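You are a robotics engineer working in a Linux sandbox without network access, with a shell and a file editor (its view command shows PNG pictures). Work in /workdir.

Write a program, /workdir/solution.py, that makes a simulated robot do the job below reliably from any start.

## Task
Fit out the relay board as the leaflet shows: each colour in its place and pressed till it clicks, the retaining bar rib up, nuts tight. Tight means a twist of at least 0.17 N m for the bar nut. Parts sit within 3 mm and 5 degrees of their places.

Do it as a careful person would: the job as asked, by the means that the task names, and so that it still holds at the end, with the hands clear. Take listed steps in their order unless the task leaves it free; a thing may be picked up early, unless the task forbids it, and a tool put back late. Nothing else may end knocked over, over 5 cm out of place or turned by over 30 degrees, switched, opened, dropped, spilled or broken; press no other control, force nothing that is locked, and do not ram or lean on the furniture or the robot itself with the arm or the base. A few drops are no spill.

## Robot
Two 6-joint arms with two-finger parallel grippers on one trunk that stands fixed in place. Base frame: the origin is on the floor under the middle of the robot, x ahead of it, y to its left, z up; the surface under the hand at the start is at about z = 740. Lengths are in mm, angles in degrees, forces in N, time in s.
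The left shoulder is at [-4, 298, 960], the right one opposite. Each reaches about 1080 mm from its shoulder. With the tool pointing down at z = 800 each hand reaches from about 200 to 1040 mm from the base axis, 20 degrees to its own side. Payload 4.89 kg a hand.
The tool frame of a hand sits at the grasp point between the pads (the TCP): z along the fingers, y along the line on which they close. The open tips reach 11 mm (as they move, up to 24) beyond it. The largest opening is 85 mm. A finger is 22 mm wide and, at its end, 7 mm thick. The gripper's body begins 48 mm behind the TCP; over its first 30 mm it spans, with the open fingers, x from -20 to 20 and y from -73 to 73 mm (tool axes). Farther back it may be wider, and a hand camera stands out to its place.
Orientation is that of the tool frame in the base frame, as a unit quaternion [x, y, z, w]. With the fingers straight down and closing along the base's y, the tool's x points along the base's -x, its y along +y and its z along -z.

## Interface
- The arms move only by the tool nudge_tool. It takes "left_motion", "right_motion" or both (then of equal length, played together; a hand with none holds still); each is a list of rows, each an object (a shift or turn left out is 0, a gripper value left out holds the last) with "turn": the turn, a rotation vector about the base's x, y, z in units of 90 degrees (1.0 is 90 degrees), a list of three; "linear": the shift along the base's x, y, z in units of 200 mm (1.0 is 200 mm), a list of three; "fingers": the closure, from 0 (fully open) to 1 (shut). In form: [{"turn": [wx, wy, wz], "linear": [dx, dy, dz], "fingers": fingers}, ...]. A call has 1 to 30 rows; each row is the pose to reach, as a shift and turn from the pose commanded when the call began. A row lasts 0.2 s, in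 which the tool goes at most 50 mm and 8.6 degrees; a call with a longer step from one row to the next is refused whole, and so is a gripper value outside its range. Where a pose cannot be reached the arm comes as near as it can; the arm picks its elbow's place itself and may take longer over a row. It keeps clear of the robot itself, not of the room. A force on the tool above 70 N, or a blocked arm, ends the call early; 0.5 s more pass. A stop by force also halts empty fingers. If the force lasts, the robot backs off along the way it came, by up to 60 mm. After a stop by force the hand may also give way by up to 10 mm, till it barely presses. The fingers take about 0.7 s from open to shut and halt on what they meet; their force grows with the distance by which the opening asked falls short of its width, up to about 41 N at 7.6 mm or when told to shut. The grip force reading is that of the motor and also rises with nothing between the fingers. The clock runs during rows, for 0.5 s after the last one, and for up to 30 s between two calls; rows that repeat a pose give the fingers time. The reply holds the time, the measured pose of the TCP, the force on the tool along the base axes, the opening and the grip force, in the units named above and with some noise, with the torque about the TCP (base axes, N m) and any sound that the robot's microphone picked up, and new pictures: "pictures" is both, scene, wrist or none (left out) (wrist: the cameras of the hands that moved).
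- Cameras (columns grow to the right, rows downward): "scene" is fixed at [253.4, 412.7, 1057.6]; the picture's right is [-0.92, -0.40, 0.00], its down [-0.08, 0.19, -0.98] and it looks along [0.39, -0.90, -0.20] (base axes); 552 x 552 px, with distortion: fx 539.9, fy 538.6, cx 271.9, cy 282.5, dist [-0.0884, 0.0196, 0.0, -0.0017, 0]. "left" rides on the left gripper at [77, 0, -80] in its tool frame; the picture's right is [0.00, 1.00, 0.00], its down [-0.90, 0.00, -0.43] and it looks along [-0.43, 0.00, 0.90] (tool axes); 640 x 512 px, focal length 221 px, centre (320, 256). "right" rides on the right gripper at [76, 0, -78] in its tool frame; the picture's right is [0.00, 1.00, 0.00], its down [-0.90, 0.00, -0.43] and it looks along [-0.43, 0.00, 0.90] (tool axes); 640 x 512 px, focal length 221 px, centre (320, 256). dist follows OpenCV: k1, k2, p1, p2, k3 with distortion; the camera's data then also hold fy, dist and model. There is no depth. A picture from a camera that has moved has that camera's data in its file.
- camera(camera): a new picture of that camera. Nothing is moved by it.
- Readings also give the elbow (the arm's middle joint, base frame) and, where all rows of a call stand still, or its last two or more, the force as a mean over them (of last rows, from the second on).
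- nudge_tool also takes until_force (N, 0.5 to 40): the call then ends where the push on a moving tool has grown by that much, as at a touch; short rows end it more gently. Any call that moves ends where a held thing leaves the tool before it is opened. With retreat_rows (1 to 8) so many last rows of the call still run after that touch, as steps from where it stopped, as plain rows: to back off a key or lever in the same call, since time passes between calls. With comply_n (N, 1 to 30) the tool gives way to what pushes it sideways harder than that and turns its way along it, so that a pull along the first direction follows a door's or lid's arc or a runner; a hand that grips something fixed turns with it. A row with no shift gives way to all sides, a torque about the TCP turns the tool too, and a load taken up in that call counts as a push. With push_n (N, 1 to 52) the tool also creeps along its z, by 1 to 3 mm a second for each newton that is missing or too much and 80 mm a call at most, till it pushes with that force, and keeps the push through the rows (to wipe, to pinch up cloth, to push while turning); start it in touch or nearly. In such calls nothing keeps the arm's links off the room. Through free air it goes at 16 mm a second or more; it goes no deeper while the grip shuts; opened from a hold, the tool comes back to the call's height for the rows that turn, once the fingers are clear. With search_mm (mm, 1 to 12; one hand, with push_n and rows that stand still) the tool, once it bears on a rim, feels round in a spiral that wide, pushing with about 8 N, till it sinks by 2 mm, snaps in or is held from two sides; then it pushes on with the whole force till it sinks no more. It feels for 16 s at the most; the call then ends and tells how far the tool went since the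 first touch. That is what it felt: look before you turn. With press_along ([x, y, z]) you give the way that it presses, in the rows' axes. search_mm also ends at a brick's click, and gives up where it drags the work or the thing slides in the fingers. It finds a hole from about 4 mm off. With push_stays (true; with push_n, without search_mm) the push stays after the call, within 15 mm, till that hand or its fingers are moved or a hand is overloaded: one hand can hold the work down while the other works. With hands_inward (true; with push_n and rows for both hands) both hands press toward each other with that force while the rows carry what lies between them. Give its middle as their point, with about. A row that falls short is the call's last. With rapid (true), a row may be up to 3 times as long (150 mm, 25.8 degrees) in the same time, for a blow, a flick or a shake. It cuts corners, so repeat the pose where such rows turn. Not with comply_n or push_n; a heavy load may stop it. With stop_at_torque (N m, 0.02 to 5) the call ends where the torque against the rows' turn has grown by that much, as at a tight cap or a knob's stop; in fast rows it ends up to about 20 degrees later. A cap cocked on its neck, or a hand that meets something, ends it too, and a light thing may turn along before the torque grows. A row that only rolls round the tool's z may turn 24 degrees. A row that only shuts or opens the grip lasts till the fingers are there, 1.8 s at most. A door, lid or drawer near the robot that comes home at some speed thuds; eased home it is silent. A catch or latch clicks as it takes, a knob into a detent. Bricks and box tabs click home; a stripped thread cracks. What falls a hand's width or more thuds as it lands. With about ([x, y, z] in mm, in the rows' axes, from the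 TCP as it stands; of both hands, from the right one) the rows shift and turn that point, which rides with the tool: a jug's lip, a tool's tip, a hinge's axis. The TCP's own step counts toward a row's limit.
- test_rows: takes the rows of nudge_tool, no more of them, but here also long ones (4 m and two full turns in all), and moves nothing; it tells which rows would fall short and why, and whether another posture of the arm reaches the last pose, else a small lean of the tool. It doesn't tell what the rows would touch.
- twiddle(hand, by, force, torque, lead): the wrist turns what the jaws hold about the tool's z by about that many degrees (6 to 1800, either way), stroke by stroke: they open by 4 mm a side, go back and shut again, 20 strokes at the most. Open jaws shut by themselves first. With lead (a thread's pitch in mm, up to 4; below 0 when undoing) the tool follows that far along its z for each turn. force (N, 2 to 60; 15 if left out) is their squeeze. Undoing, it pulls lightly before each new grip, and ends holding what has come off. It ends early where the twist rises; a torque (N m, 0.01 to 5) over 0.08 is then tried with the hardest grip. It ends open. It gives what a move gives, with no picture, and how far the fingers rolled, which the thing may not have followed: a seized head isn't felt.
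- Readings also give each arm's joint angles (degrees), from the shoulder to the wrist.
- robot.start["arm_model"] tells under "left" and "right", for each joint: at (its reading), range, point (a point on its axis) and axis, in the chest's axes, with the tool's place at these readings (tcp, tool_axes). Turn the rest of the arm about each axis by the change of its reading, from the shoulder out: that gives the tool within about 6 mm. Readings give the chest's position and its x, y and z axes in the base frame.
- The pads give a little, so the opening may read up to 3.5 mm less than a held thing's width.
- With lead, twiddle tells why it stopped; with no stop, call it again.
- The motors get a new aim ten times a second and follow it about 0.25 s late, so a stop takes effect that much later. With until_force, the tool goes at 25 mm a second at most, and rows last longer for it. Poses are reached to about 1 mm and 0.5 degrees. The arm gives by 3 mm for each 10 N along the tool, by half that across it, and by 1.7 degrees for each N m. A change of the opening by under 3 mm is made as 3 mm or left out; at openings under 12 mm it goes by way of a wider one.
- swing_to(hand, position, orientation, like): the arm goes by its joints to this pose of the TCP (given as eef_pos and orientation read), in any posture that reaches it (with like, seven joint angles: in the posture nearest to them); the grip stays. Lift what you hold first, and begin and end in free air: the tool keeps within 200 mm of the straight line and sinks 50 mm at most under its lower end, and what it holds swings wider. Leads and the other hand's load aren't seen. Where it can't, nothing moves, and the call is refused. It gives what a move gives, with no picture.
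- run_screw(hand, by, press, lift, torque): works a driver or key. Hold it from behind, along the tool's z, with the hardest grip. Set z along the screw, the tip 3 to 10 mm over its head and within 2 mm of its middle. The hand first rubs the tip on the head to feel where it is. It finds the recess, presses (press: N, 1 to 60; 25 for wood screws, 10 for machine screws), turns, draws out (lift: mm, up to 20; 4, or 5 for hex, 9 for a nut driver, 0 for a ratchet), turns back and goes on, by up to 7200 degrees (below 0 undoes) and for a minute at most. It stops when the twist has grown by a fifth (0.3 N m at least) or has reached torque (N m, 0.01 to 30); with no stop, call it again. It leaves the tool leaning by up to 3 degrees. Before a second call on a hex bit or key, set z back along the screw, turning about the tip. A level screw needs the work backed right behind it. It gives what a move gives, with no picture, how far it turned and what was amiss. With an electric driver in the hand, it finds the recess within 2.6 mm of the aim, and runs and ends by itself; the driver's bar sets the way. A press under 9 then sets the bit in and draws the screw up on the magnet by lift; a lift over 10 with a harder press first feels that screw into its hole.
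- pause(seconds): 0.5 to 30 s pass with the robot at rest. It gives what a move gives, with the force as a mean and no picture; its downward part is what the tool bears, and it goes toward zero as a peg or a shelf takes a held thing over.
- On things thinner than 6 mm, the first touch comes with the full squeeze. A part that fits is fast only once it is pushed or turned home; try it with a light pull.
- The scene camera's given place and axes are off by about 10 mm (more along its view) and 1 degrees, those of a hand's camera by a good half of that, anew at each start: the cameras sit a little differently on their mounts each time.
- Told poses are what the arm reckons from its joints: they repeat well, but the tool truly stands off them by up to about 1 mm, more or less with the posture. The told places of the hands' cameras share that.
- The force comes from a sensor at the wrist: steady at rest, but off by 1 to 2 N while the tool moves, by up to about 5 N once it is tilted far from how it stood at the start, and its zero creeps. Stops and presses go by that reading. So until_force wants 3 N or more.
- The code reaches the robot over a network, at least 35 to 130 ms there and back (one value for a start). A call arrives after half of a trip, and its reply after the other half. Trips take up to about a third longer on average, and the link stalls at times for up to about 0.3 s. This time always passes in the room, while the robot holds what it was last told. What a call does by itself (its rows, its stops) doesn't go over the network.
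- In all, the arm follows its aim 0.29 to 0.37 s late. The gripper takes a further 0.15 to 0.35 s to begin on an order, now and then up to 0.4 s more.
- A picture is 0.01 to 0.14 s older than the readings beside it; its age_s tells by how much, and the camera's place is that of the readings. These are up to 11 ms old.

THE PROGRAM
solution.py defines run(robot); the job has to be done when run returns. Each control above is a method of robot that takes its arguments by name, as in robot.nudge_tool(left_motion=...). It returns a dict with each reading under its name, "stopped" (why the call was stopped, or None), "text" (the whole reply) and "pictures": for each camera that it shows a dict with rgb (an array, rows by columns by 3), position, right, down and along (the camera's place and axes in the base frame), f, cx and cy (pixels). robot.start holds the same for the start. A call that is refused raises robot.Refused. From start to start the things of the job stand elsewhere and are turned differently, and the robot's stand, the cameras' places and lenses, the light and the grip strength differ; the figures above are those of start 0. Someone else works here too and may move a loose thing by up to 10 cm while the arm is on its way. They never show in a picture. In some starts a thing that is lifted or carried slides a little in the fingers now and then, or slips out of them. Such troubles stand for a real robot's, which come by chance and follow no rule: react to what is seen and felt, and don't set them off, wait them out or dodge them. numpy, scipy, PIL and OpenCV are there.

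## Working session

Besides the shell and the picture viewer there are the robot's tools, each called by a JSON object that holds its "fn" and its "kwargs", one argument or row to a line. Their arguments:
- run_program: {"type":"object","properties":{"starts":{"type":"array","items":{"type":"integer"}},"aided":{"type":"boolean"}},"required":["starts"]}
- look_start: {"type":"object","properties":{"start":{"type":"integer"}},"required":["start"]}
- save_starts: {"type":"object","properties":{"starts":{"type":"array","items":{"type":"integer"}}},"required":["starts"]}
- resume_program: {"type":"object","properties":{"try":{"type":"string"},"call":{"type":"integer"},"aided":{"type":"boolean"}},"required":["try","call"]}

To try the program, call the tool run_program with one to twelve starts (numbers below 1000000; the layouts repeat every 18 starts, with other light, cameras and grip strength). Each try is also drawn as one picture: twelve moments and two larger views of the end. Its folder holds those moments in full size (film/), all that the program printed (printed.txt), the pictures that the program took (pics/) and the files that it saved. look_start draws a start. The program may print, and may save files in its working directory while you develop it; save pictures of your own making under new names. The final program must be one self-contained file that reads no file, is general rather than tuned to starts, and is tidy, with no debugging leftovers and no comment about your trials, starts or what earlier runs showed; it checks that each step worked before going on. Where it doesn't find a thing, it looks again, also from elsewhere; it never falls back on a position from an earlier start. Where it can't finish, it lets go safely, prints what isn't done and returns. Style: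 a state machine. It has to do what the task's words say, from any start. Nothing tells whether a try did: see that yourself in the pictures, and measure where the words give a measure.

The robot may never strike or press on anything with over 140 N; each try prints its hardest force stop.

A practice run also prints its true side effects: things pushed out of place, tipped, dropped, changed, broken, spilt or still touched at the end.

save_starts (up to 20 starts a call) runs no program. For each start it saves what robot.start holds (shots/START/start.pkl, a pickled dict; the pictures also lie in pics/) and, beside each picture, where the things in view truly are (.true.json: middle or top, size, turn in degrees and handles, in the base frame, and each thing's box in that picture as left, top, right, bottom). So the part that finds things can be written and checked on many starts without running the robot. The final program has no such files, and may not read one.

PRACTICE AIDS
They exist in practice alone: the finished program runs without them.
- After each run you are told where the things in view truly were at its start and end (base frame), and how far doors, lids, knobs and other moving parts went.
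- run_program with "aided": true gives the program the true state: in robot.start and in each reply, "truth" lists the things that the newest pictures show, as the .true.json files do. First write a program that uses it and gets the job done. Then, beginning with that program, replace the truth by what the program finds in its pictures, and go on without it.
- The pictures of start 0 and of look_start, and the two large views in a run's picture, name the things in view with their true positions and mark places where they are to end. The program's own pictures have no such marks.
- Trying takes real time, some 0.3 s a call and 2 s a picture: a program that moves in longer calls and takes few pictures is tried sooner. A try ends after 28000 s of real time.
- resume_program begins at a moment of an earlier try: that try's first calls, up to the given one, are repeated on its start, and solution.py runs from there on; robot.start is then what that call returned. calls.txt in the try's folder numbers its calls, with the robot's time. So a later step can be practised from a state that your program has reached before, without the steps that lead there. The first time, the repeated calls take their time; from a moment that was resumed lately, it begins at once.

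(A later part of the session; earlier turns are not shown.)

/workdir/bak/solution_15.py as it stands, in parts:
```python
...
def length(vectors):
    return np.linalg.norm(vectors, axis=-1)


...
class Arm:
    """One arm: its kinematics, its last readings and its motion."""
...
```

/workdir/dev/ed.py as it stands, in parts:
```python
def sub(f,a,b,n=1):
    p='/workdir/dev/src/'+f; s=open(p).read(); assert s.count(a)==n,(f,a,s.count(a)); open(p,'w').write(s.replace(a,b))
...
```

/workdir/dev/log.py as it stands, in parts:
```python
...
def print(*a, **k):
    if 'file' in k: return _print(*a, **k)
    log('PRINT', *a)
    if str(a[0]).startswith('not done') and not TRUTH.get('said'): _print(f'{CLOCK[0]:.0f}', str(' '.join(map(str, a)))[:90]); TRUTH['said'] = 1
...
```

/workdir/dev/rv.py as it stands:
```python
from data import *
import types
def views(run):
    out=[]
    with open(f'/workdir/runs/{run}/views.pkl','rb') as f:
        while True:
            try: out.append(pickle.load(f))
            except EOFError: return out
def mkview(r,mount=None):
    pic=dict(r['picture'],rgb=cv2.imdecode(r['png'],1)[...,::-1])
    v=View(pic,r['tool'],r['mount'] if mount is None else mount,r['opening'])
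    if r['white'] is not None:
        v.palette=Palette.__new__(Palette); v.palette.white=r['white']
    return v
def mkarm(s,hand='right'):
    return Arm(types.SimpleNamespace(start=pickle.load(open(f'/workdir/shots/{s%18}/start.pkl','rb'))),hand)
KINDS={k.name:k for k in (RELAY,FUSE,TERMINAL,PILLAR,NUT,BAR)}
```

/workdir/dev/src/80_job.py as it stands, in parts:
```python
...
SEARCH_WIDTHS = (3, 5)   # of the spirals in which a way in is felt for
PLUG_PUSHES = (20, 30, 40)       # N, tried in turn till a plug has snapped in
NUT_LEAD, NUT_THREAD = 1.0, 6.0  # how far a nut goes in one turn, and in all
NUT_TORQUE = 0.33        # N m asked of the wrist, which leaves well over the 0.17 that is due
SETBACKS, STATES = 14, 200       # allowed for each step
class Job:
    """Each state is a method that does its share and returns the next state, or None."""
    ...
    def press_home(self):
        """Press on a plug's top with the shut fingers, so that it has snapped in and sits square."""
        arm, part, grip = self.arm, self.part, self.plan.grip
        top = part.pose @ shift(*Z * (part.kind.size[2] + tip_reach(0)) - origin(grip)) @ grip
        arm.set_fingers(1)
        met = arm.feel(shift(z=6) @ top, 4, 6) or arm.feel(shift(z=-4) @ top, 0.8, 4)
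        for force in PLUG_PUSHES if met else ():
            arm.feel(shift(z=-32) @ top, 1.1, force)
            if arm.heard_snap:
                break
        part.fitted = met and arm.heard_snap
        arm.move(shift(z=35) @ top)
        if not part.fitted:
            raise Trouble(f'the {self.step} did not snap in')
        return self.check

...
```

{"fn": "resume_program", "kwargs": {
  "try": "045_start380",
  "call": 113,
  "aided": true
}}

```text
start 380: the program ran to its end; ended at 418 s after 5 calls; force stops 0; side effects: rb relay1 is still touched; picture: runs/046_start380/film.png
truly, at the start (base frame, mm): retaining bar middle [704.0, 194.0, 761.0], turned -45.0 degrees; pillar middle [1029.0, 190.0, 762.0], turned 47.0 degrees; pillar middle [1019.0, 272.0, 762.0], turned -21.0 degrees; orange relay middle [921.0, 355.0, 750.0], turned 135.0 degrees; blue relay middle [848.0, 421.0, 750.0], turned 84.0 degrees; blue relay middle [540.0, 332.0, 750.0], turned -160.0 degrees; orange relay middle [641.0, 168.0, 750.0], turned 84.0 degrees; red fuse plug middle [691.0, 480.0, 746.0], turned 122.0 degrees; yellow fuse plug middle [623.0, 373.0, 746.0], turned -3.0 degrees; brown fuse plug middle [637.0, 615.0, 746.0], turned -177.0 degrees; green terminal block middle [664.0, 416.0, 748.0], turned -2.0 degrees; green terminal block middle [781.0, 51.0, 748.0], turned 86.0 degrees; grey terminal block middle [880.0, 148.0, 748.0], turned 95.0 degrees; green terminal block middle [1054.0, 227.0, 748.0], turned -60.0 degrees; bar nut middle [996.0, 109.0, 748.0], turned 64.0 degrees; bar nut middle [739.0, 94.0, 748.0], turned 51.0 degrees
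truly, at the end (base frame, mm): retaining bar middle [704.0, 194.0, 761.0], turned -45.0 degrees; pillar middle [1029.0, 190.0, 762.0], turned 47.0 degrees; orange relay middle [785.0, 378.0, 774.0], turned -45.0 degrees; blue relay middle [817.0, 345.0, 807.0], turned -45.0 degrees; blue relay middle [540.0, 332.0, 750.0], turned -160.0 degrees; orange relay middle [877.0, 86.0, 760.0], turned 90.0 degrees; red fuse plug middle [691.0, 480.0, 746.0], turned 122.0 degrees; yellow fuse plug middle [623.0, 373.0, 746.0], turned -3.0 degrees; brown fuse plug middle [637.0, 615.0, 746.0], turned -177.0 degrees; green terminal block middle [664.0, 416.0, 748.0], turned -2.0 degrees; green terminal block middle [781.0, 51.0, 748.0], turned 86.0 degrees; grey terminal block middle [880.0, 148.0, 748.0], turned 95.0 degrees; green terminal block middle [1054.0, 227.0, 748.0], turned -60.0 degrees; bar nut middle [996.0, 109.0, 748.0], turned 64.0 degrees; bar nut middle [739.0, 94.0, 748.0], turned 51.0 degrees; relay leaflet middle [1089.0, 417.0, 873.0], turned -44.0 degrees
28.0, 41.0], "yaw": -45.0, "tilt": 0, "foot_top_z": [754.0, 795.0]}
{"name": "blue relay", "centre": [819.0, 343.0, 780.0], "size": [21.0, 28.0, 41.0], "yaw": -45.0, "tilt": 11, "foot_top_z": [757.0, 802.0]}
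{"name": "blue relay", "centre": [540.0, 332.0, 750.0], "size": [21.0, 28.0, 41.0], "yaw": -160.0, "tilt": 90, "foot_top_z": [740.0, 761.0]}
{"name": "orange relay", "centre": [877.0, 86.0, 760.0], "size": [21.0, 28.0, 41.0], "yaw": 90.0, "tilt": 0, "foot_top_z": [740.0, 781.0]}
== touch [819.4, 342.3, 815.2] 28.1 [0.6, -0.1, 0.1] stopped in row 4 (left hand): the force on the tool changed by as much as was asked; the commanded pose now lies on the row's line, as far along as the tool got
{"name": "orange relay", "centre": [785.0, 378.0, 774.0], "size": [21.0, 28.0, 41.0], "yaw": -45.0, "tilt": 0, "foot_top_z": [754.0, 795.0]}
{"name": "blue relay", "centre": [819.0, 344.0, 780.0], "size": [21.0, 28.0, 41.0], "yaw": -45.0, "tilt": 11, "foot_top_z": [757.0, 802.0]}
{"name": "blue relay", "centre": [540.0, 332.0, 750.0], "size": [21.0, 28.0, 41.0], "yaw": -160.0, "tilt": 90, "foot_top_z": [740.0, 761.0]}
{"name": "orange relay", "centre": [877.0, 86.0, 760.0], "size": [21.0, 28.0, 41.0], "yaw": 90.0, "tilt": 0, "foot_top_z": [740.0, 781.0]}
== press [822.4, 338.5, 805.7] 28.1 [1.5, -8.8, 35.4] None
{"name": "orange relay", "centre": [785.0, 378.0, 774.0], "size": [21.0, 28.0, 41.0], "yaw": -45.0, "tilt": 0, "foot_top_z": [754.0, 795.0]}
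{"name": "blue relay", "centre": [821.0, 341.0, 777.0], "size": [21.0, 28.0, 41.0], "yaw": -45.0, "tilt": 22, "foot_top_z": [754.0, 800.0]}
{"name": "blue relay", "centre": [540.0, 332.0, 750.0], "size": [21.0, 28.0, 41.0], "yaw": -160.0, "tilt": 90, "foot_top_z": [740.0, 761.0]}
{"name": "orange relay", "centre": [877.0, 86.0, 760.0], "size": [21.0, 28.0, 41.0], "yaw": 90.0, "tilt": 0, "foot_top_z": [740.0, 781.0]}
== up [818.5, 342.5, 835.4] 28.1 [0.6, -0.1, -1.4] None
{"name": "orange relay", "centre": [785.0, 378.0, 774.0], "size": [21.0, 28.0, 41.0], "yaw": -45.0, "tilt": 0, "foot_top_z": [754.0, 795.0]}
{"name": "blue relay", "centre": [817.0, 345.0, 807.0], "size": [21.0, 28.0, 41.0], "yaw": -45.0, "tilt": 24, "foot_top_z": [784.0, 830.0]}
{"name": "blue relay", "centre": [540.0, 332.0, 750.0], "size": [21.0, 28.0, 41.0], "yaw": -160.0, "tilt": 90, "foot_top_z": [740.0, 761.0]}
{"name": "orange relay", "centre": [877.0, 86.0, 760.0], "size": [21.0, 28.0, 41.0], "yaw": 90.0, "tilt": 0, "foot_top_z": [740.0, 781.0]}
```

```bash
cd /workdir; tail -3 runs/045_start380/calls.txt; sed -n 113,135p runs/045_start380/calls.txt; cat > solution.py <<'EOF'
import json
def run(robot):
    for r in (robot.start, robot.camera(camera='left')):
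        print('==', r.get('left_eef_pos'), r.get('left_opening'))
    for t in r.get('truth', []) or []:
        print(t['name'], t.get('centre'), t.get('yaw'), 'tilt', t.get('tilt'), t.get('foot_top_z'))
EOF
```

```text
529 1929.0 s nudge_tool
530 1930.2 s nudge_tool
531 1934.3 s nudge_tool
113 407.3 s nudge_tool
114 417.2 s nudge_tool
115 418.5 s nudge_tool
116 435.7 s nudge_tool
117 436.6 s nudge_tool
118 440.1 s nudge_tool
119 442.0 s nudge_tool
120 443.7 s nudge_tool
121 445.5 s nudge_tool
122 448.0 s nudge_tool
123 450.4 s nudge_tool
124 453.0 s nudge_tool
125 454.3 s nudge_tool
126 455.6 s nudge_tool
127 461.1 s nudge_tool
128 463.1 s nudge_tool
129 467.0 s nudge_tool
130 468.7 s nudge_tool
131 470.6 s nudge_tool
132 475.9 s nudge_tool
133 478.5 s nudge_tool
134 483.3 s nudge_tool
135 485.0 s nudge_tool
```

{"fn": "resume_program", "kwargs": {
  "try": "045_start380",
  "call": 531,
  "aided": true
}}

```text
start 380: the program ran to its end; ended at 1631 s after 1 calls; force stops 1, the hardest at 70 N; side effects: none; picture: runs/047_start380/film.png
truly, at the start (base frame, mm): retaining bar middle [704.0, 194.0, 761.0], turned -45.0 degrees; pillar middle [1029.0, 190.0, 762.0], turned 47.0 degrees; pillar middle [1019.0, 272.0, 762.0], turned -21.0 degrees; orange relay middle [921.0, 355.0, 750.0], turned 135.0 degrees; blue relay middle [848.0, 421.0, 750.0], turned 84.0 degrees; blue relay middle [540.0, 332.0, 750.0], turned -160.0 degrees; orange relay middle [641.0, 168.0, 750.0], turned 84.0 degrees; red fuse plug middle [691.0, 480.0, 746.0], turned 122.0 degrees; yellow fuse plug middle [623.0, 373.0, 746.0], turned -3.0 degrees; brown fuse plug middle [637.0, 615.0, 746.0], turned -177.0 degrees; green terminal block middle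 [664.0, 416.0, 748.0], turned -2.0 degrees; green terminal block middle [781.0, 51.0, 748.0], turned 86.0 degrees; grey terminal block middle [880.0, 148.0, 748.0], turned 95.0 degrees; green terminal block middle [1054.0, 227.0, 748.0], turned -60.0 degrees; bar nut middle [996.0, 109.0, 748.0], turned 64.0 degrees; bar nut middle [739.0, 94.0, 748.0], turned 51.0 degrees
truly, at the end (base frame, mm): retaining bar middle [704.0, 194.0, 761.0], turned -45.0 degrees; pillar middle [1050.0, 199.0, 747.0], turned 114.0 degrees; pillar middle [1019.0, 272.0, 762.0], turned -21.0 degrees; orange relay middle [785.0, 378.0, 774.0], turned -45.0 degrees; blue relay middle [820.0, 343.0, 775.0], turned -45.0 degrees; blue relay middle [853.0, 310.0, 774.0], turned -45.0 degrees; orange relay middle [887.0, 276.0, 775.0], turned 135.0 degrees; red fuse plug middle [764.0, 332.0, 767.0], turned -45.0 degrees; yellow fuse plug middle [803.0, 294.0, 767.0], turned 135.0 degrees; brown fuse plug middle [842.0, 255.0, 767.0], turned -45.0 degrees; green terminal block middle [717.0, 318.0, 766.0], turned -46.0 degrees; green terminal block middle [754.0, 281.0, 766.0], turned -45.0 degrees; grey terminal block middle [814.0, 264.0, 762.0], turned -41.0 degrees; green terminal block middle [1054.0, 227.0, 748.0], turned -60.0 degrees; bar nut middle [996.0, 109.0, 748.0], turned 64.0 degrees; bar nut middle [739.0, 94.0, 748.0], turned 51.0 degrees
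== [708.1, 257.1, 1016.7] 85.1
== None None
retaining bar [704.0, 194.0, 761.0] -45.0 tilt 0 [754.0, 768.0]
pillar [1050.0, 199.0, 747.0] 114.0 tilt 90 [737.0, 758.0]
pillar [1019.0, 272.0, 762.0] -21.0 tilt 0 [740.0, 785.0]
orange relay [785.0, 378.0, 774.0] -45.0 tilt 0 [754.0, 795.0]
blue relay [820.0, 343.0, 775.0] -45.0 tilt 4 [754.0, 796.0]
blue relay [853.0, 310.0, 774.0] -45.0 tilt 0 [754.0, 795.0]
orange relay [887.0, 276.0, 775.0] 135.0 tilt 1 [754.0, 795.0]
red fuse plug [764.0, 332.0, 767.0] -45.0 tilt 0 [754.0, 781.0]
yellow fuse plug [803.0, 294.0, 767.0] 135.0 tilt 1 [754.0, 781.0]
brown fuse plug [842.0, 255.0, 767.0] -45.0 tilt 1 [754.0, 781.0]
green terminal block [717.0, 318.0, 766.0] -46.0 tilt 2 [754.0, 778.0]
green terminal block [754.0, 281.0, 766.0] -45.0 tilt 4 [754.0, 779.0]
grey terminal block [814.0, 264.0, 762.0] -41.0 tilt 90 [754.0, 770.0]
green terminal block [1054.0, 227.0, 748.0] -60.0 tilt 90 [740.0, 756.0]
bar nut [996.0, 109.0, 748.0] 64.0 tilt 0 [740.0, 756.0]
bar nut [739.0, 94.0, 748.0] 51.0 tilt 0 [740.0, 756.0]
```

```bash
cd /workdir; cp bak/solution_15.py solution.py; md5sum solution.py; cat dev/build.sh; cat dev/log.py; ls dev dev/src; cat dev/ed.py; grep -l "tilt" runs/*/printed.txt | tail -40
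```

```text
e218c3c3a2b6d0a51ae83bbfbfdb702b  solution.py
#!/bin/bash
# usage: build.sh [extra.py]   -> solution.py (with the extra appended) and dev/core.py
cd /workdir
cat dev/src/*.py > dev/core.py
cat dev/core.py "$@" > solution.py


# ---- development logging
import pickle, time, traceback
np.set_printoptions(precision=1, suppress=True, linewidth=200)
LOG = open('log.txt', 'w')
SHOTS = []
CLOCK = [0.0]
STATE, JOB, TRUTH = [''], [None], {}
def log(*a):
    print(f'{CLOCK[0]:7.1f}', *a, file=LOG, flush=True)
_read = Arm.read
def read(self, reply):
    r = _read(self, reply)
    CLOCK[0] = reply.get('clock', 0)
    extra = [l[:200] for l in reply.get('text', '').split('\n') if l and not l.startswith(('left', 'right', 'chest', 'clock', 'pictures', 'truth'))]
    if reply is not self.robot.start: Arm.calls = getattr(Arm, 'calls', 0) + 1
    extra = [l for l in extra if not l.startswith(('hardest', 'stops so'))]
    if 'strokes' in reply: extra.append(repr(reply.get('fingers rolled')))
    job = JOB[0]
    where = origin(self.pose)
    if job and job.plan and STATE[0] not in ('take', 'approach', 'map_table'):
        where = f'{STATE[0]} off {(origin(job.held_pose) - origin(job.plan.target))} turn {length(turn_between(job.held_pose, job.plan.target)):.1f}'
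    if extra and reply is not self.robot.start: log('      .', where, 'op', self.opening, extra)
    return r
Arm.read = read
_view = Arm.view
def view(self):
    v = _view(self)
    ok, jpg = cv2.imencode('.png', np.asarray(self.reply['pictures'][self.hand]['rgb'])[..., ::-1])
    pic = {k: w for k, w in self.reply['pictures'][self.hand].items() if k != 'rgb'}
    v.number = len(SHOTS); SHOTS.append(0)
    job = JOB[0]; b = job and job.bench
    TRUTH['now'] = self.reply.get('truth') or []
    with open('views.pkl', 'ab') as f:
        pickle.dump(dict(n=v.number, png=jpg, picture=pic, tool=v.tool, opening=v.opening, mount=self.mount, state=STATE[0], clock=CLOCK[0], truth=self.reply.get('truth'),
            part=job and job.part and (job.part.kind.name, job.part.colour, job.part.pose), plan=job and job.plan and dict(vars(job.plan)),
            parts=b and [(p.kind.name, p.colour, p.pose, p.flat, p.fitted, p is b.held) for p in b.parts], step=job and job.todo and (job.step.kind.name, job.step.colour),
            board=b and b.board, white=b and b.palette and b.palette.white), f)
    return v
Arm.view = view
def true_err(kind, colour, pose):
    key = {'bar': 'retaining', 'nut': 'bar nut', 'pillar': 'pillar'}.get(kind.name, f'{colour} {kind.name}')
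    ts = [t for t in TRUTH.get('now', []) if key in t['name'] and 'centre' in t]
    if not ts or pose is None: return ''
    mid = kind.middle(pose); t = min(ts, key=lambda t: length(mid - t['centre']))
    return f"err {mid - t['centre']}"
def true_tilt(part):
    ts = [t for t in TRUTH.get('now', []) if 'centre' in t]
    t = ts and min(ts, key=lambda t: length(part.middle - t['centre']))
    return f"TILT {part} {t['tilt']} {t['foot_top_z']}" if t else ''
_refine = refine
def refine(views, kind, colour, pose, spread, axes=np.eye(4), *a, **k):
    p, r = _refine(views, kind, colour, pose, spread, axes, *a, **k)
    if STATE[0] in ('approach', 'carry', 'check'):
        log(f'   refine {STATE[0]} {kind.name} v{views[0].number} {r:.2f} shift', (kind.middle(p) - kind.middle(pose)) @ axes[:3, :3], 'turn', turn_between(pose, p) @ axes[:3, :3], true_err(kind, colour, p))
    return p, r
def spy(name):
    fn = globals()[name]
    def f(*a):
        p, r = fn(*a)
        if STATE[0] in ('search', 'study'):
            kind, colour = (BAR, 'metal') if 'bar' in name else (a[2], a[3]) if 'stray' in name else (a[1], a[2])
            if p is not None and not (STATE[0] == 'search' and name.startswith('fit')): log(f'   {name} {colour} {kind.name} v{a[0][0].number} {r:.2f} at', place(invert(JOB[0].bench.table), kind.middle(p)[None])[0], f'z-row {p[2, :3].round(2).tolist()}', true_err(kind, colour, p))
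        return p, r
    globals()[name] = f
for _n in ('find_stray', 'find_bar', 'fit_bar', 'fit_flat', 'fit_freely'): spy(_n)
def wrap_state(name):
    fn = getattr(Job, name)
    @functools.wraps(fn)
    def state(self, *a):
        JOB[0] = self; STATE[0] = name; t0 = time.process_time()
        try:
            nxt = fn(self, *a)
        except Exception as e:
            log(name, 'RAISED', repr(e)[:100], 'call', getattr(Arm, 'calls', 0))
            if not isinstance(e, (Trouble, self.robot.Refused)): log(traceback.format_exc())
            if name == 'make_room' and self.bench.map:
                b = self.bench
                pickle.dump(dict(map=vars(b.map), board=b.board, hand=self.arm.hand, mount=self.arm.mount, pose=self.arm.pose, clutter=b.clutter, parts=[(p.kind.name, p.colour, p.pose, p.flat, p.fitted, p is self.part) for p in b.parts]), open('stuck.pkl', 'wb'))
            raise
        info = ''
        if name in ('choose', 'make_room', 'put_aside') and self.plan and self.part and nxt in (self.approach, self.carry):
            p = self.plan; T = invert(self.bench.table)
            info = f'{self.part} at {place(T, self.part.middle[None])[0].round()} up {self.part.pose[2,2]:.1f} w{p.width:.0f} gap{p.room[0]:.0f} lean {lean(self.part.pose @ p.grip):.0f}>{lean(p.target @ p.grip):.0f} ' + ('FINAL' if p.final else 'TIP' if p.stroke is not None else f'to {origin(T @ p.target)[:2].round()} up {p.target[2,2]:.0f}')
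        elif name == 'map_table':
            info = f'board {origin(self.bench.board)} {heading(self.bench.board):.2f} mount {origin(self.arm.mount)} parts {len(self.bench.parts)}'
        elif name == 'study': info = f'flat {self.part.flat}'
        elif name == 'check': info = true_tilt(self.part)
        elif name == 'set_down': info = f'flat {self.part.flat}'
        elif self.arm: info = f'{origin(self.arm.pose)} op {self.arm.opening}'
        log(name, info, f'[{time.process_time() - t0:.1f}s #{getattr(Arm, "calls", 0)}]')
        return nxt
    setattr(Job, name, state)
for _n, _f in list(vars(Job).items()):
    if callable(_f) and _f.__doc__ and _n not in ('feel_table', 'run', 'let_go', 'adopt', 'above_target', 'lower_to_entry'): wrap_state(_n)
_print = print
def print(*a, **k):
    if 'file' in k: return _print(*a, **k)
    log('PRINT', *a)
    if str(a[0]).startswith('not done') and not TRUTH.get('said'): _print(f'{CLOCK[0]:.0f}', str(' '.join(map(str, a)))[:90]); TRUTH['said'] = 1
import resource
_tick = Job.tick_off
def tick_off(self):
    return _tick(self)
Job.tick_off = tick_off
dev:
barflip.py
barset.py
base.py
bg.py
bl.sh
board0.pkl
build.sh
cal.py
cal2.py
cal3.py
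collect.py
core.py
data.py
dbg.py
dbg2.py
det.py
det2.py
e40.py
e41.py
e42.py
e43.py
e44.py
e45.py
e46.py
e47.py
e48.py
e49.py
e50.py
e51.py
e52.py
e53.py
e54.py
e55.py
e56.py
e57.py
e58.py
e59.py
e60.py
e61.py
e62.py
e63.py
e64.py
early.py
ed.py
exp_common.py
fitboard.py
lean.py
lg.sh
log.py
mc.py
mem.py
mont.py
plan_test.py
py
q.py
rebuild.py
rv.py
shots.py
showmap.py
slides.py
slips.py
src
stress.py
stuck.py
t1.py
t10.py
t11.py
t12.py
t13.py
t14.py
t15.py
t2.py
t20.py
t21.py
t22.py
t23.py
t24.py
t25.py
t26.py
t27.py
t28.py
t29.py
t3.py
t30.py
t31.py
t32.py
t33.py
t34.py
t35.py
t36.py
t37.py
t38.py
t39.py
t4.py
t40.py
t41.py
t42.py
t43.py
t44.py
t45.py
t46.py
t47.py
t48.py
t49.py
t5.py
t50.py
t51.py
t52.py
t53.py
t54.py
t6.py
t7.py
t8.py
t9.py
tilts.py
v.py
watch.sh
x.py
x2.py

dev/src:
10_geometry.py
20_arm.py
30_view.py
40_board.py
45_colour.py
50_parts.py
52_fit.py
55_map.py
60_plan.py
65_grips.py
70_bench.py
80_job.py
def sub(f,a,b,n=1):
    p='/workdir/dev/src/'+f; s=open(p).read(); assert s.count(a)==n,(f,a,s.count(a)); open(p,'w').write(s.replace(a,b))
def between(f,a,b,new):
    """replace from start of a up to (not including) b"""
    p='/workdir/dev/src/'+f; s=open(p).read(); assert s.count(a)==1,(f,a,s.count(a)); i=s.index(a); j=s.index(b,i+1) if b else len(s)
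    open(p,'w').write(s[:i]+new+s[j:])
runs/046_start380/printed.txt
runs/047_start380/printed.txt
```

View /workdir/runs/047_start380/film.png

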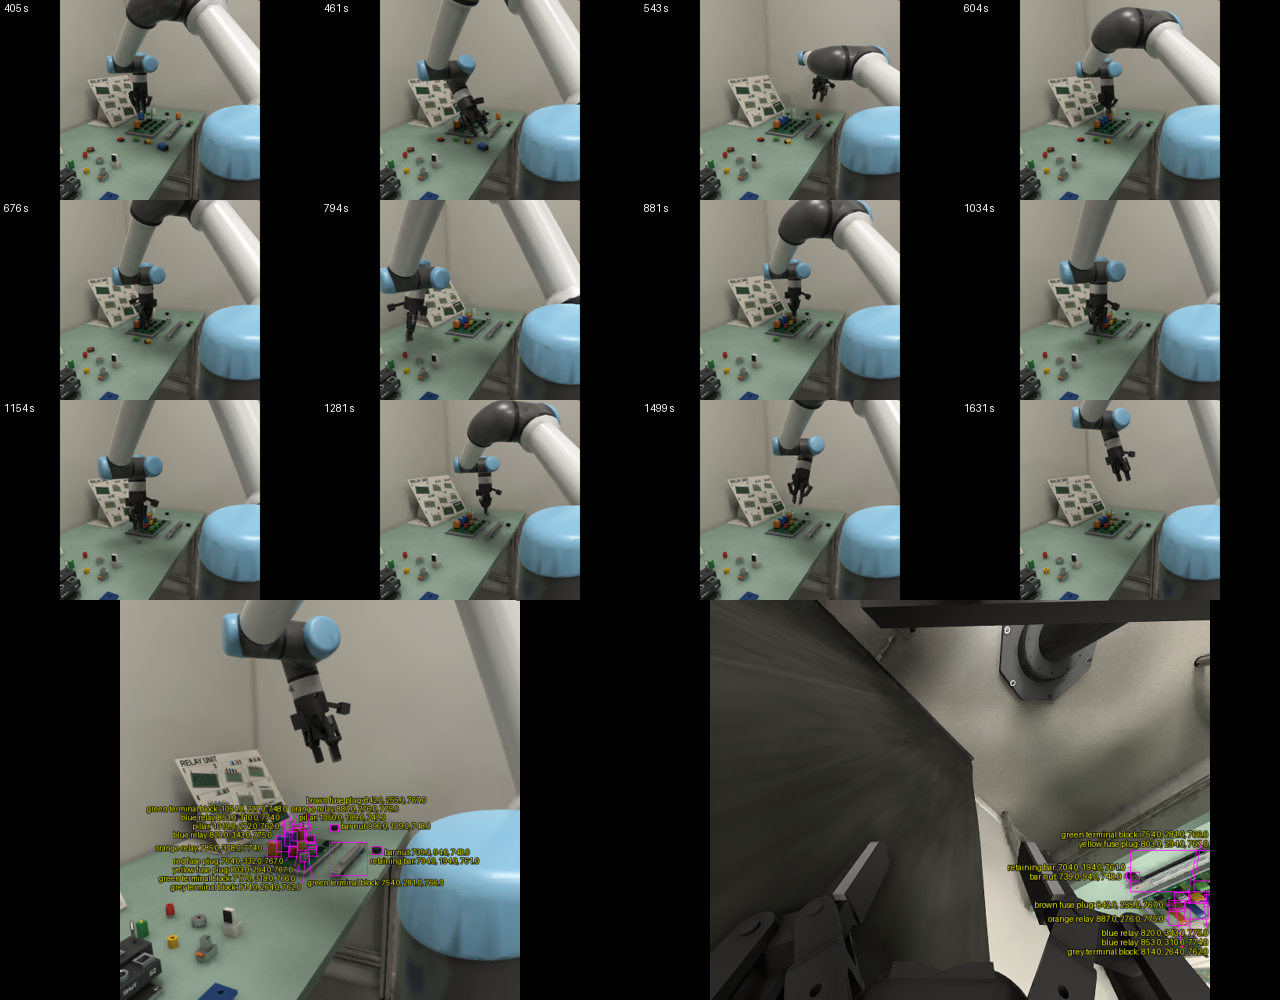

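```bash
cd /workdir; cat dev/tilts.py; grep -c TILT runs/*/log.txt 2>/dev/null | grep -v ":0" | tail -40; grep -h TILT runs/*/log.txt | awk '{for(i=1;i<=NF;i++) if($i=="TILT") print $(i+2), $(i+3)}' | sort | uniq -c
```

```text
from rv import *
import sys
for run in sys.argv[1:]:
    hist={}
    for r in views(run):
        if not r.get('parts') or not r['truth']: continue
        for k,c,pose,flat,fitted,held in r['parts']:
            if not fitted: continue
            mid=KINDS[k].middle(pose); ts=[t for t in r['truth'] if 'tilt' in t and length(mid-t['centre'])<6]
            if ts:
                h=hist.setdefault((k[0],tuple(place(invert(r['board']),mid[None])[0].round()[:2].astype(int).tolist())),[])
                if not h or h[-1][1]!=ts[0]['tilt']: h.append((round(r['clock']),ts[0]['tilt']))
    print(run,' '.join(k[0]+':'+'>'.join(f'{t}' if len(h)==1 else f'{t}@{c}' for c,t in h) for k,h in hist.items()))
runs/028_start243/log.txt:11
runs/028_start245/log.txt:13
runs/028_start247/log.txt:15
runs/028_start249/log.txt:12
runs/035_start224/log.txt:16
runs/035_start256/log.txt:16
runs/035_start257/log.txt:16
runs/035_start258/log.txt:13
runs/035_start259/log.txt:16
runs/035_start260/log.txt:16
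runs/035_start261/log.txt:16
runs/035_start262/log.txt:16
runs/036_start264/log.txt:21
runs/036_start265/log.txt:15
runs/036_start267/log.txt:8
runs/036_start270/log.txt:11
runs/036_start271/log.txt:23
runs/036_start273/log.txt:18
runs/037_start288/log.txt:16
runs/037_start290/log.txt:16
runs/037_start292/log.txt:16
runs/037_start294/log.txt:13
runs/037_start297/log.txt:16
runs/037_start298/log.txt:16
runs/037_start300/log.txt:16
runs/037_start301/log.txt:16
runs/040_start308/log.txt:32
runs/040_start309/log.txt:11
runs/040_start311/log.txt:72
runs/040_start312/log.txt:12
runs/040_start315/log.txt:33
runs/040_start320/log.txt:14
runs/042_start330/log.txt:16
runs/042_start331/log.txt:16
runs/042_start333/log.txt:16
runs/042_start335/log.txt:16
runs/042_start341/log.txt:16
runs/042_start343/log.txt:16
runs/042_start348/log.txt:16
runs/042_start351/log.txt:16
    194 bar 0
      1 bar 11
      1 bar 117
     45 bar 119
      1 bar 14
      1 bar 171
      1 bar 177
     49 bar 180
      1 bar 2
      2 bar 35
      2 bar 36
      2 bar 37
      4 bar 38
      2 bar 39
      1 bar 4
      2 bar 41
      2 bar 44
      2 bar 46
      2 bar 5
      1 bar 7
      1 bar 90
    146 fuse 0
     38 fuse 1
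      1 fuse 2
    104 nut 0
    117 pillar 0
      1 pillar 180
    250 relay 0
      2 relay 90
    234 terminal 0
      8 terminal 1
      1 terminal 2
      1 terminal 90
```

```bash
cd /workdir; ls runs/045_start380/pics | tail -12; ls runs/045_start380/film; grep -n "RIM_HEIGHT\|IN_SOCKET" solution.py | head -20; sed -n '/^class Kind/,/^def leaflet/p' solution.py | head -190
```

```text
572_left.json
572_left.png
573_left.json
573_left.png
574_left.json
574_left.png
575_left.json
575_left.png
590_left.json
590_left.png
591_left.json
591_left.png
00_0s.png
01_49s.png
02_138s.png
03_203s.png
04_283s.png
05_461s.png
06_639s.png
07_982s.png
08_1150s.png
09_1345s.png
10_1684s.png
11_1934s.png
460:RIM_HEIGHT, RIM_WIDTH = 6.5, 3.2
518:             for z in (-RIM_REFLECTION, RIM_HEIGHT)]
540:    return view.project(origin(pose) + Z * RIM_HEIGHT / 2) + peak - reach, match.max()
546:    good = [(socket.centre + Z * RIM_HEIGHT / 2, pixel) for socket, pixel, quality in matches
776:                    + [prism(rectangle(*s.half) + s.centre, 0, RIM_HEIGHT) for s in SOCKETS]
799:                  shift(*socket.centre) @ turn(Z, 90 * (kind is RELAY)), RIM_HEIGHT)
1329:IN_SOCKET = (4.0, 1.5)
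1550:        best = admitted(costs, lambda some: self.takes(tools[some], self.kind.size[1], IN_SOCKET))
2262:            entered = self.height < RIM_HEIGHT - 1.8
2270:        self.let_go(self.plan.target, IN_SOCKET[0])
2303:                self.let_go(self.plan.target, IN_SOCKET[0])
2327:            self.let_go(self.plan.target, IN_SOCKET[0] + 2)
class Kind:
    name: str
    shape: Shape
    size: tuple          # width along x and y of what the fingers hold, and the height of its top
    grip_from: float     # the height at which that begins
    tips: float          # the height of the fingertips on it while it is fitted
    rating: float        # what a true sighting of it is rated at the least
    round: bool = False
    reversible: bool = False

    def middle(self, pose):
        return place(pose, self.shape.middle[None])[..., 0, :]

    def rests(self):
        """The poses in which it can rest on a level face, with its middle over the origin, and
        for each the turn after which it looks the same."""
        ways = [(X, 0, 180), (Y, -90, 360), (X, 90, 360), (X, 180, 180)]
        if self.round:
            ways = [(X, 0, 0), (Y, -90, 180)] if self.reversible else [(X, 0, 0), ways[1], (X, 180, 0)]
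        return [(self.standing(turn(axis, angle)), period) for axis, angle, period in ways]

    def standing(self, attitude):
        """Its pose in an attitude on a level face, with its middle over the origin."""
        pose = attitude @ shift(*-self.shape.middle)
        return shift(z=-place(pose, self.shape.corners)[:, 2].min()) @ pose

    def turns(self):
        """The turns about its own z after which it looks the same."""
        return turn(Z, np.arange(0.0, 360, 15 if self.round else 180))

    def readings(self, pose):
        """The poses that a sighting may stand for: either end of a reversible part is a top."""
        if not self.reversible:
            return [pose]
        ways = [pose, pose @ shift(z=self.size[2]) @ turn(X, 180)]
        return sorted((way for way in ways if way[2, 2] > -0.6), key=lambda way: -way[2, 2])


def block(width, depth, low, high):
    return prism(rectangle(width / 2, depth / 2), low, high)


def hole(diameter, depth, x=0.0):
    return prism(circle(diameter / 2, sides=8) + X * x, -0.05, depth + 0.05)


BAR_WIDTH, PLATE_THICKNESS = 24.0, 5.0
RELAY = Kind('relay', Shape([block(21, 28, 7, 40.5)], [block(17, 23.5, 0, 7)]),
             size=(21.0, 28.0, 40.5), grip_from=7.0, tips=19.0, rating=1.08)
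FUSE = Kind('fuse', Shape([block(13, 25, 7, 26.5)], [block(9.5, 20, 0, 7)]),
            size=(13.0, 25.0, 26.5), grip_from=7.0, tips=12.0, rating=1.0)
TERMINAL = Kind('terminal', Shape([block(16, 23, 7, 23.5), block(11, 20, 0, 7)],
                                  [block(11.1, 15, 1, 6), block(3.4, 19, 23, 23.55)]),
                size=(16.0, 23.0, 23.5), grip_from=7.0, tips=11.0, rating=0.85)
PILLAR = Kind('pillar', Shape([prism(circle(8), 0, 45)], [hole(6.6, 45)]),
              size=(16.0, 16.0, 45.0), grip_from=0.0, tips=24.0, rating=0.95,
              round=True, reversible=True)
NUT = Kind('nut', Shape([prism(circle(12.2), 5, 16), prism(circle(8), 0, 5)], [hole(5.4, 16)]),
           size=(24.4, 24.4, 16.0), grip_from=5.0, tips=3.0, rating=0.8, round=True)
BAR = Kind('bar', Shape([block(240, BAR_WIDTH, 0, PLATE_THICKNESS),
                         block(140, 14, PLATE_THICKNESS, 14)],
                        [hole(8, PLATE_THICKNESS, x) for x in (-108, 108)]),
           size=(140.0, 14.0, 14.0), grip_from=PLATE_THICKNESS, tips=7.0, rating=0.85)
SLAB = Shape([prism(rectangle(*BOARD_HALF), -BOARD_HEIGHT, 0)])
FRAME = Shape([prism(rectangle(*half) + side * middle, -BOARD_HEIGHT, 0) for side in (1, -1)
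               for half, middle in (((3.5, 130), 73.5 * X), ((77, 6), 124 * Y))])
BOARD_SHAPE = Shape(SLAB.solids
                    + [prism(rectangle(*s.half) + s.centre, 0, RIM_HEIGHT) for s in SOCKETS]
                    + [prism(circle(3.5, sides=8) + stud, 0, STUD_HEIGHT) for stud in STUDS])


@dataclass(eq=False)
class Step:
    """A part that the leaflet asks for, and its place on the board."""
    name: str
    kind: Kind
    colour: str
    place: np.ndarray
    entry: float         # how far above its place it first meets the board

    def __str__(self):
        return f'{self.colour} {self.kind.name} {self.name}'


def leaflet():
```

```bash
cd /workdir; cat > solution.py <<'EOF'
import json
def run(robot):
    def show(r, tag):
        ts = [t for t in r.get('truth', []) or [] if 'centre' in t and abs(t['centre'][0] - 820) < 12 and abs(t['centre'][1] - 343) < 12]
        print('==', tag, r.get('left_eef_pos'), r.get('left_opening'), r.get('left_contact_force'), r.get('left_torque'), bool(r.get('stopped')),
              [l for l in r.get('text', '').splitlines() if 'heard' in l], [(t['centre'], t['yaw'], t['tilt'], t['foot_top_z']) for t in ts])
    show(robot.start, 'start')
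    def down(mm, step, force):
        n = int(mm / step)
        return robot.nudge_tool(left_motion=[{'linear': [0, 0, -step * (k + 1) / 200]} for k in range(n)], until_force=force, pictures='wrist')
    show(robot.nudge_tool(left_motion=[{'linear': [0, 0, 0]}] * 2, pictures='wrist'), 'look')
    show(down(20, 0.8, 4), 'touch')
    for f in (20, 30, 40):
        show(down(30, 1.1, f), f'press {f}')
    show(robot.nudge_tool(left_motion=[{'linear': [0, 0, 10 * (k + 1) / 200]} for k in range(5)], pictures='wrist'), 'up')
EOF
```

```text
(no output)
```

{"fn": "resume_program", "kwargs": {
  "try": "045_start380",
  "call": 120,
  "aided": true
}}

```text
start 380: the program ran to its end; ended at 469 s after 6 calls; force stops 0; side effects: none; picture: runs/048_start380/film.png
truly, at the start (base frame, mm): retaining bar middle [704.0, 194.0, 761.0], turned -45.0 degrees; pillar middle [1029.0, 190.0, 762.0], turned 47.0 degrees; pillar middle [1019.0, 272.0, 762.0], turned -21.0 degrees; orange relay middle [921.0, 355.0, 750.0], turned 135.0 degrees; blue relay middle [848.0, 421.0, 750.0], turned 84.0 degrees; blue relay middle [540.0, 332.0, 750.0], turned -160.0 degrees; orange relay middle [641.0, 168.0, 750.0], turned 84.0 degrees; red fuse plug middle [691.0, 480.0, 746.0], turned 122.0 degrees; yellow fuse plug middle [623.0, 373.0, 746.0], turned -3.0 degrees; brown fuse plug middle [637.0, 615.0, 746.0], turned -177.0 degrees; green terminal block middle [664.0, 416.0, 748.0], turned -2.0 degrees; green terminal block middle [781.0, 51.0, 748.0], turned 86.0 degrees; grey terminal block middle [880.0, 148.0, 748.0], turned 95.0 degrees; green terminal block middle [1054.0, 227.0, 748.0], turned -60.0 degrees; bar nut middle [996.0, 109.0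, 748.0], turned 64.0 degrees; bar nut middle [739.0, 94.0, 748.0], turned 51.0 degrees
truly, at the end (base frame, mm): retaining bar middle [704.0, 194.0, 761.0], turned -45.0 degrees; pillar middle [1029.0, 190.0, 762.0], turned 47.0 degrees; pillar middle [1019.0, 272.0, 762.0], turned -21.0 degrees; orange relay middle [785.0, 378.0, 774.0], turned -45.0 degrees; blue relay middle [820.0, 342.0, 775.0], turned -45.0 degrees; blue relay middle [540.0, 332.0, 750.0], turned -160.0 degrees; orange relay middle [877.0, 86.0, 760.0], turned 90.0 degrees; red fuse plug middle [691.0, 480.0, 746.0], turned 122.0 degrees; yellow fuse plug middle [623.0, 373.0, 746.0], turned -3.0 degrees; brown fuse plug middle [637.0, 615.0, 746.0], turned -177.0 degrees; green terminal block middle [664.0, 416.0, 748.0], turned -2.0 degrees; green terminal block middle [781.0, 51.0, 748.0], turned 86.0 degrees; grey terminal block middle [880.0, 148.0, 748.0], turned 95.0 degrees; green terminal block middle [1054.0, 227.0, 748.0], turned -60.0 degrees; bar nut middle [996.0, 109.0, 748.0], turned 64.0 degrees; bar nut middle [739.0, 94.0, 748.0], turned 51.0 degrees
== start [820.3, 342.9, 857.4] 36.9 [0.3, 0.1, -1.3] [-0.01, 0.02, 0.01] False [] [([820.0, 342.0, 775.0], -45.0, 6, [754.0, 797.0])]
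== look [820.2, 342.9, 857.2] 36.9 [0.2, -0.3, -0.9] [0.05, 0.02, 0.0] False [] [([820.0, 342.0, 775.0], -45.0, 6, [754.0, 797.0])]
== touch [820.1, 342.8, 837.5] 36.9 [0.2, 0.1, -0.3] [-0.01, 0.02, 0.02] False [] [([820.0, 342.0, 775.0], -45.0, 6, [754.0, 797.0])]
== press 20 [820.2, 342.2, 807.5] 36.9 [0.5, 0.1, -0.4] [0.0, 0.05, 0.01] False [] [([820.0, 342.0, 775.0], -45.0, 6, [754.0, 797.0])]
== press 30 [820.4, 342.5, 777.6] 36.9 [0.5, -0.3, -0.3] [0.05, 0.07, 0.01] False [] [([820.0, 342.0, 775.0], -45.0, 6, [754.0, 797.0])]
== press 40 [821.0, 342.4, 776.8] 38.4 [-0.4, -0.9, 1.3] [0.01, 0.03, 0.01] True [] [([820.0, 342.0, 775.0], -45.0, 6, [754.0, 797.0])]
== up [820.2, 342.3, 825.8] 36.1 [0.6, 0.1, -1.2] [-0.01, 0.08, 0.0] False [] [([820.0, 342.0, 775.0], -45.0, 6, [754.0, 797.0])]
```

```bash
cd /workdir; cat > solution.py <<'EOF'
import json
def run(robot):
    def show(r, tag):
        ts = [t for t in r.get('truth', []) or [] if 'centre' in t and abs(t['centre'][0] - 820) < 12 and abs(t['centre'][1] - 343) < 12]
        print('==', tag, r.get('left_eef_pos'), r.get('left_opening'), r.get('left_contact_force'), r.get('left_torque'), bool(r.get('stopped')),
              [l for l in r.get('text', '').splitlines() if 'heard' in l], [(t['centre'], t['yaw'], t['tilt'], t['foot_top_z']) for t in ts])
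    def down(mm, step, force):
        n = int(mm / step)
        return robot.nudge_tool(left_motion=[{'linear': [0, 0, -step * (k + 1) / 200]} for k in range(n)], until_force=force, pictures='wrist')
    show(robot.nudge_tool(left_motion=[{'linear': [0, 0, 0], 'fingers': 0.988}] * 3, pictures='wrist'), 'shut')
    show(down(32, 4, 6), 'near')
    show(down(10, 0.8, 4), 'touch')
    for f in (20, 30, 40, 40):
        show(down(30, 1.1, f), f'press {f}')
    show(robot.nudge_tool(left_motion=[{'linear': [0, 0, 10 * (k + 1) / 200]} for k in range(5)], pictures='wrist'), 'up')
EOF
```

```text
(no output)
```

{"fn": "resume_program", "kwargs": {
  "try": "045_start380",
  "call": 120,
  "aided": true
}}

```text
start 380: the program ran to its end; ended at 468 s after 8 calls; force stops 0; side effects: none; picture: runs/049_start380/film.png
truly, at the start (base frame, mm): retaining bar middle [704.0, 194.0, 761.0], turned -45.0 degrees; pillar middle [1029.0, 190.0, 762.0], turned 47.0 degrees; pillar middle [1019.0, 272.0, 762.0], turned -21.0 degrees; orange relay middle [921.0, 355.0, 750.0], turned 135.0 degrees; blue relay middle [848.0, 421.0, 750.0], turned 84.0 degrees; blue relay middle [540.0, 332.0, 750.0], turned -160.0 degrees; orange relay middle [641.0, 168.0, 750.0], turned 84.0 degrees; red fuse plug middle [691.0, 480.0, 746.0], turned 122.0 degrees; yellow fuse plug middle [623.0, 373.0, 746.0], turned -3.0 degrees; brown fuse plug middle [637.0, 615.0, 746.0], turned -177.0 degrees; green terminal block middle [664.0, 416.0, 748.0], turned -2.0 degrees; green terminal block middle [781.0, 51.0, 748.0], turned 86.0 degrees; grey terminal block middle [880.0, 148.0, 748.0], turned 95.0 degrees; green terminal block middle [1054.0, 227.0, 748.0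], turned -60.0 degrees; bar nut middle [996.0, 109.0, 748.0], turned 64.0 degrees; bar nut middle [739.0, 94.0, 748.0], turned 51.0 degrees
truly, at the end (base frame, mm): retaining bar middle [704.0, 194.0, 761.0], turned -45.0 degrees; pillar middle [1029.0, 190.0, 762.0], turned 47.0 degrees; pillar middle [1019.0, 272.0, 762.0], turned -21.0 degrees; orange relay middle [785.0, 378.0, 774.0], turned -45.0 degrees; blue relay middle [819.0, 344.0, 774.0], turned -45.0 degrees; blue relay middle [540.0, 332.0, 750.0], turned -160.0 degrees; orange relay middle [877.0, 86.0, 760.0], turned 90.0 degrees; red fuse plug middle [691.0, 480.0, 746.0], turned 122.0 degrees; yellow fuse plug middle [623.0, 373.0, 746.0], turned -3.0 degrees; brown fuse plug middle [637.0, 615.0, 746.0], turned -177.0 degrees; green terminal block middle [664.0, 416.0, 748.0], turned -2.0 degrees; green terminal block middle [781.0, 51.0, 748.0], turned 86.0 degrees; grey terminal block middle [880.0, 148.0, 748.0], turned 95.0 degrees; green terminal block middle [1054.0, 227.0, 748.0], turned -60.0 degrees; bar nut middle [996.0, 109.0, 748.0], turned 64.0 degrees; bar nut middle [739.0, 94.0, 748.0], turned 51.0 degrees
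== shut [820.3, 342.9, 857.5] 0.0 [0.3, -0.3, -1.2] [0.06, 0.03, 0.01] False [] [([820.0, 342.0, 775.0], -45.0, 6, [754.0, 797.0])]
== near [819.9, 342.8, 825.0] 0.0 [0.7, -0.2, -0.5] [0.03, 0.09, 0.02] False [] [([820.0, 342.0, 775.0], -45.0, 6, [754.0, 797.0])]
== touch [819.8, 343.0, 820.1] 0.0 [0.3, 0.1, 0.2] [-0.02, 0.05, 0.01] True [] [([820.0, 342.0, 775.0], -45.0, 5, [754.0, 797.0])]
== press 20 [819.7, 343.9, 819.7] 0.0 [-1.2, 1.0, 2.7] [0.03, 0.1, 0.01] True [] [([820.0, 343.0, 775.0], -45.0, 3, [754.0, 796.0])]
== press 30 [820.3, 343.0, 818.7] 0.0 [0.4, 0.7, 2.4] [-0.02, 0.05, 0.03] True [] [([819.0, 344.0, 774.0], -45.0, 1, [754.0, 795.0])]
== press 40 [821.3, 343.3, 818.9] 0.0 [1.5, 0.0, 3.3] [0.06, -0.02, 0.02] True [] [([819.0, 344.0, 774.0], -45.0, 0, [754.0, 795.0])]
== press 40 [821.8, 343.7, 818.9] 0.0 [0.1, 1.0, 3.1] [0.04, -0.01, 0.0] True [] [([819.0, 344.0, 774.0], -45.0, 0, [754.0, 795.0])]
== up [819.6, 342.5, 866.9] 0.0 [0.3, -0.3, -0.9] [0.04, 0.04, 0.01] False [] [([819.0, 344.0, 774.0], -45.0, 0, [754.0, 795.0])]
```

```bash
cd /workdir; cat > dev/e65.py <<'EOF'
from ed import *
sub('80_job.py', """PLUG_PUSHES = (20, 30, 40)       # N, tried in turn till a plug has snapped in
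""", """PLUG_PUSHES = (20, 30, 40)       # N, tried in turn till a plug has snapped in
SQUARING_PUSH = 30               # N that a plug gets in any case, since it may snap in aslant
""")
sub('80_job.py', """            if arm.heard_snap:
                break
        part.fitted = met""", """            if arm.heard_snap and force >= SQUARING_PUSH:
                break
        part.fitted = met""")
EOF
cd dev && python3 e65.py && cd .. && dev/build.sh && diff solution.py bak/solution_15.py; cp solution.py bak/solution_16.py; cp -r dev/src bak/src_16
cat > dev/tiltlog.py <<'EOF'


# ---- development logging of true tilts
_NOW = [[]]
_read = Arm.read
def read(self, reply):
    if reply.get('truth'): _NOW[0] = reply['truth']
    return _read(self, reply)
Arm.read = read
def _tilt(part):
    ts = [t for t in _NOW[0] if 'tilt' in t and length(part.middle - t['centre']) < 8]
    return ts[0]['tilt'] if ts else '?'
_SEEN = []
_press = Job.press_home
def press_home(self):
    before = _tilt(self.part)
    nxt = _press(self)
    _SEEN.append(f'{self.part.kind.name[0]}{before}>{_tilt(self.part)}')
    return nxt
Job.press_home = press_home
_print = print
def print(*a, **k):
    if not str(a[0]).startswith('done'): _print(str(' '.join(map(str, a)))[:100])
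def run(robot):
    job = Job(robot)
    job.run()
    _print('PRESS', ' '.join(_SEEN))
    _print('END', ' '.join(f'{p.kind.name[0]}{_tilt(p)}' for p in job.bench.parts))
EOF
dev/build.sh dev/tiltlog.py; python3 -c "import ast;ast.parse(open('solution.py').read())"; free -m; df -h /workdir | tail -1
```

```text
1884d1883
< SQUARING_PUSH = 30               # N that a plug gets in any case, since it may snap in aslant
2283c2282
<             if arm.heard_snap and force >= SQUARING_PUSH:
---
>             if arm.heard_snap:
               total        used        free      shared  buff/cache   available
Mem:            3984         359        3654          13         188        3624
Swap:              0           0           0
/dev/vda        252G   13G   69G  16% /
```

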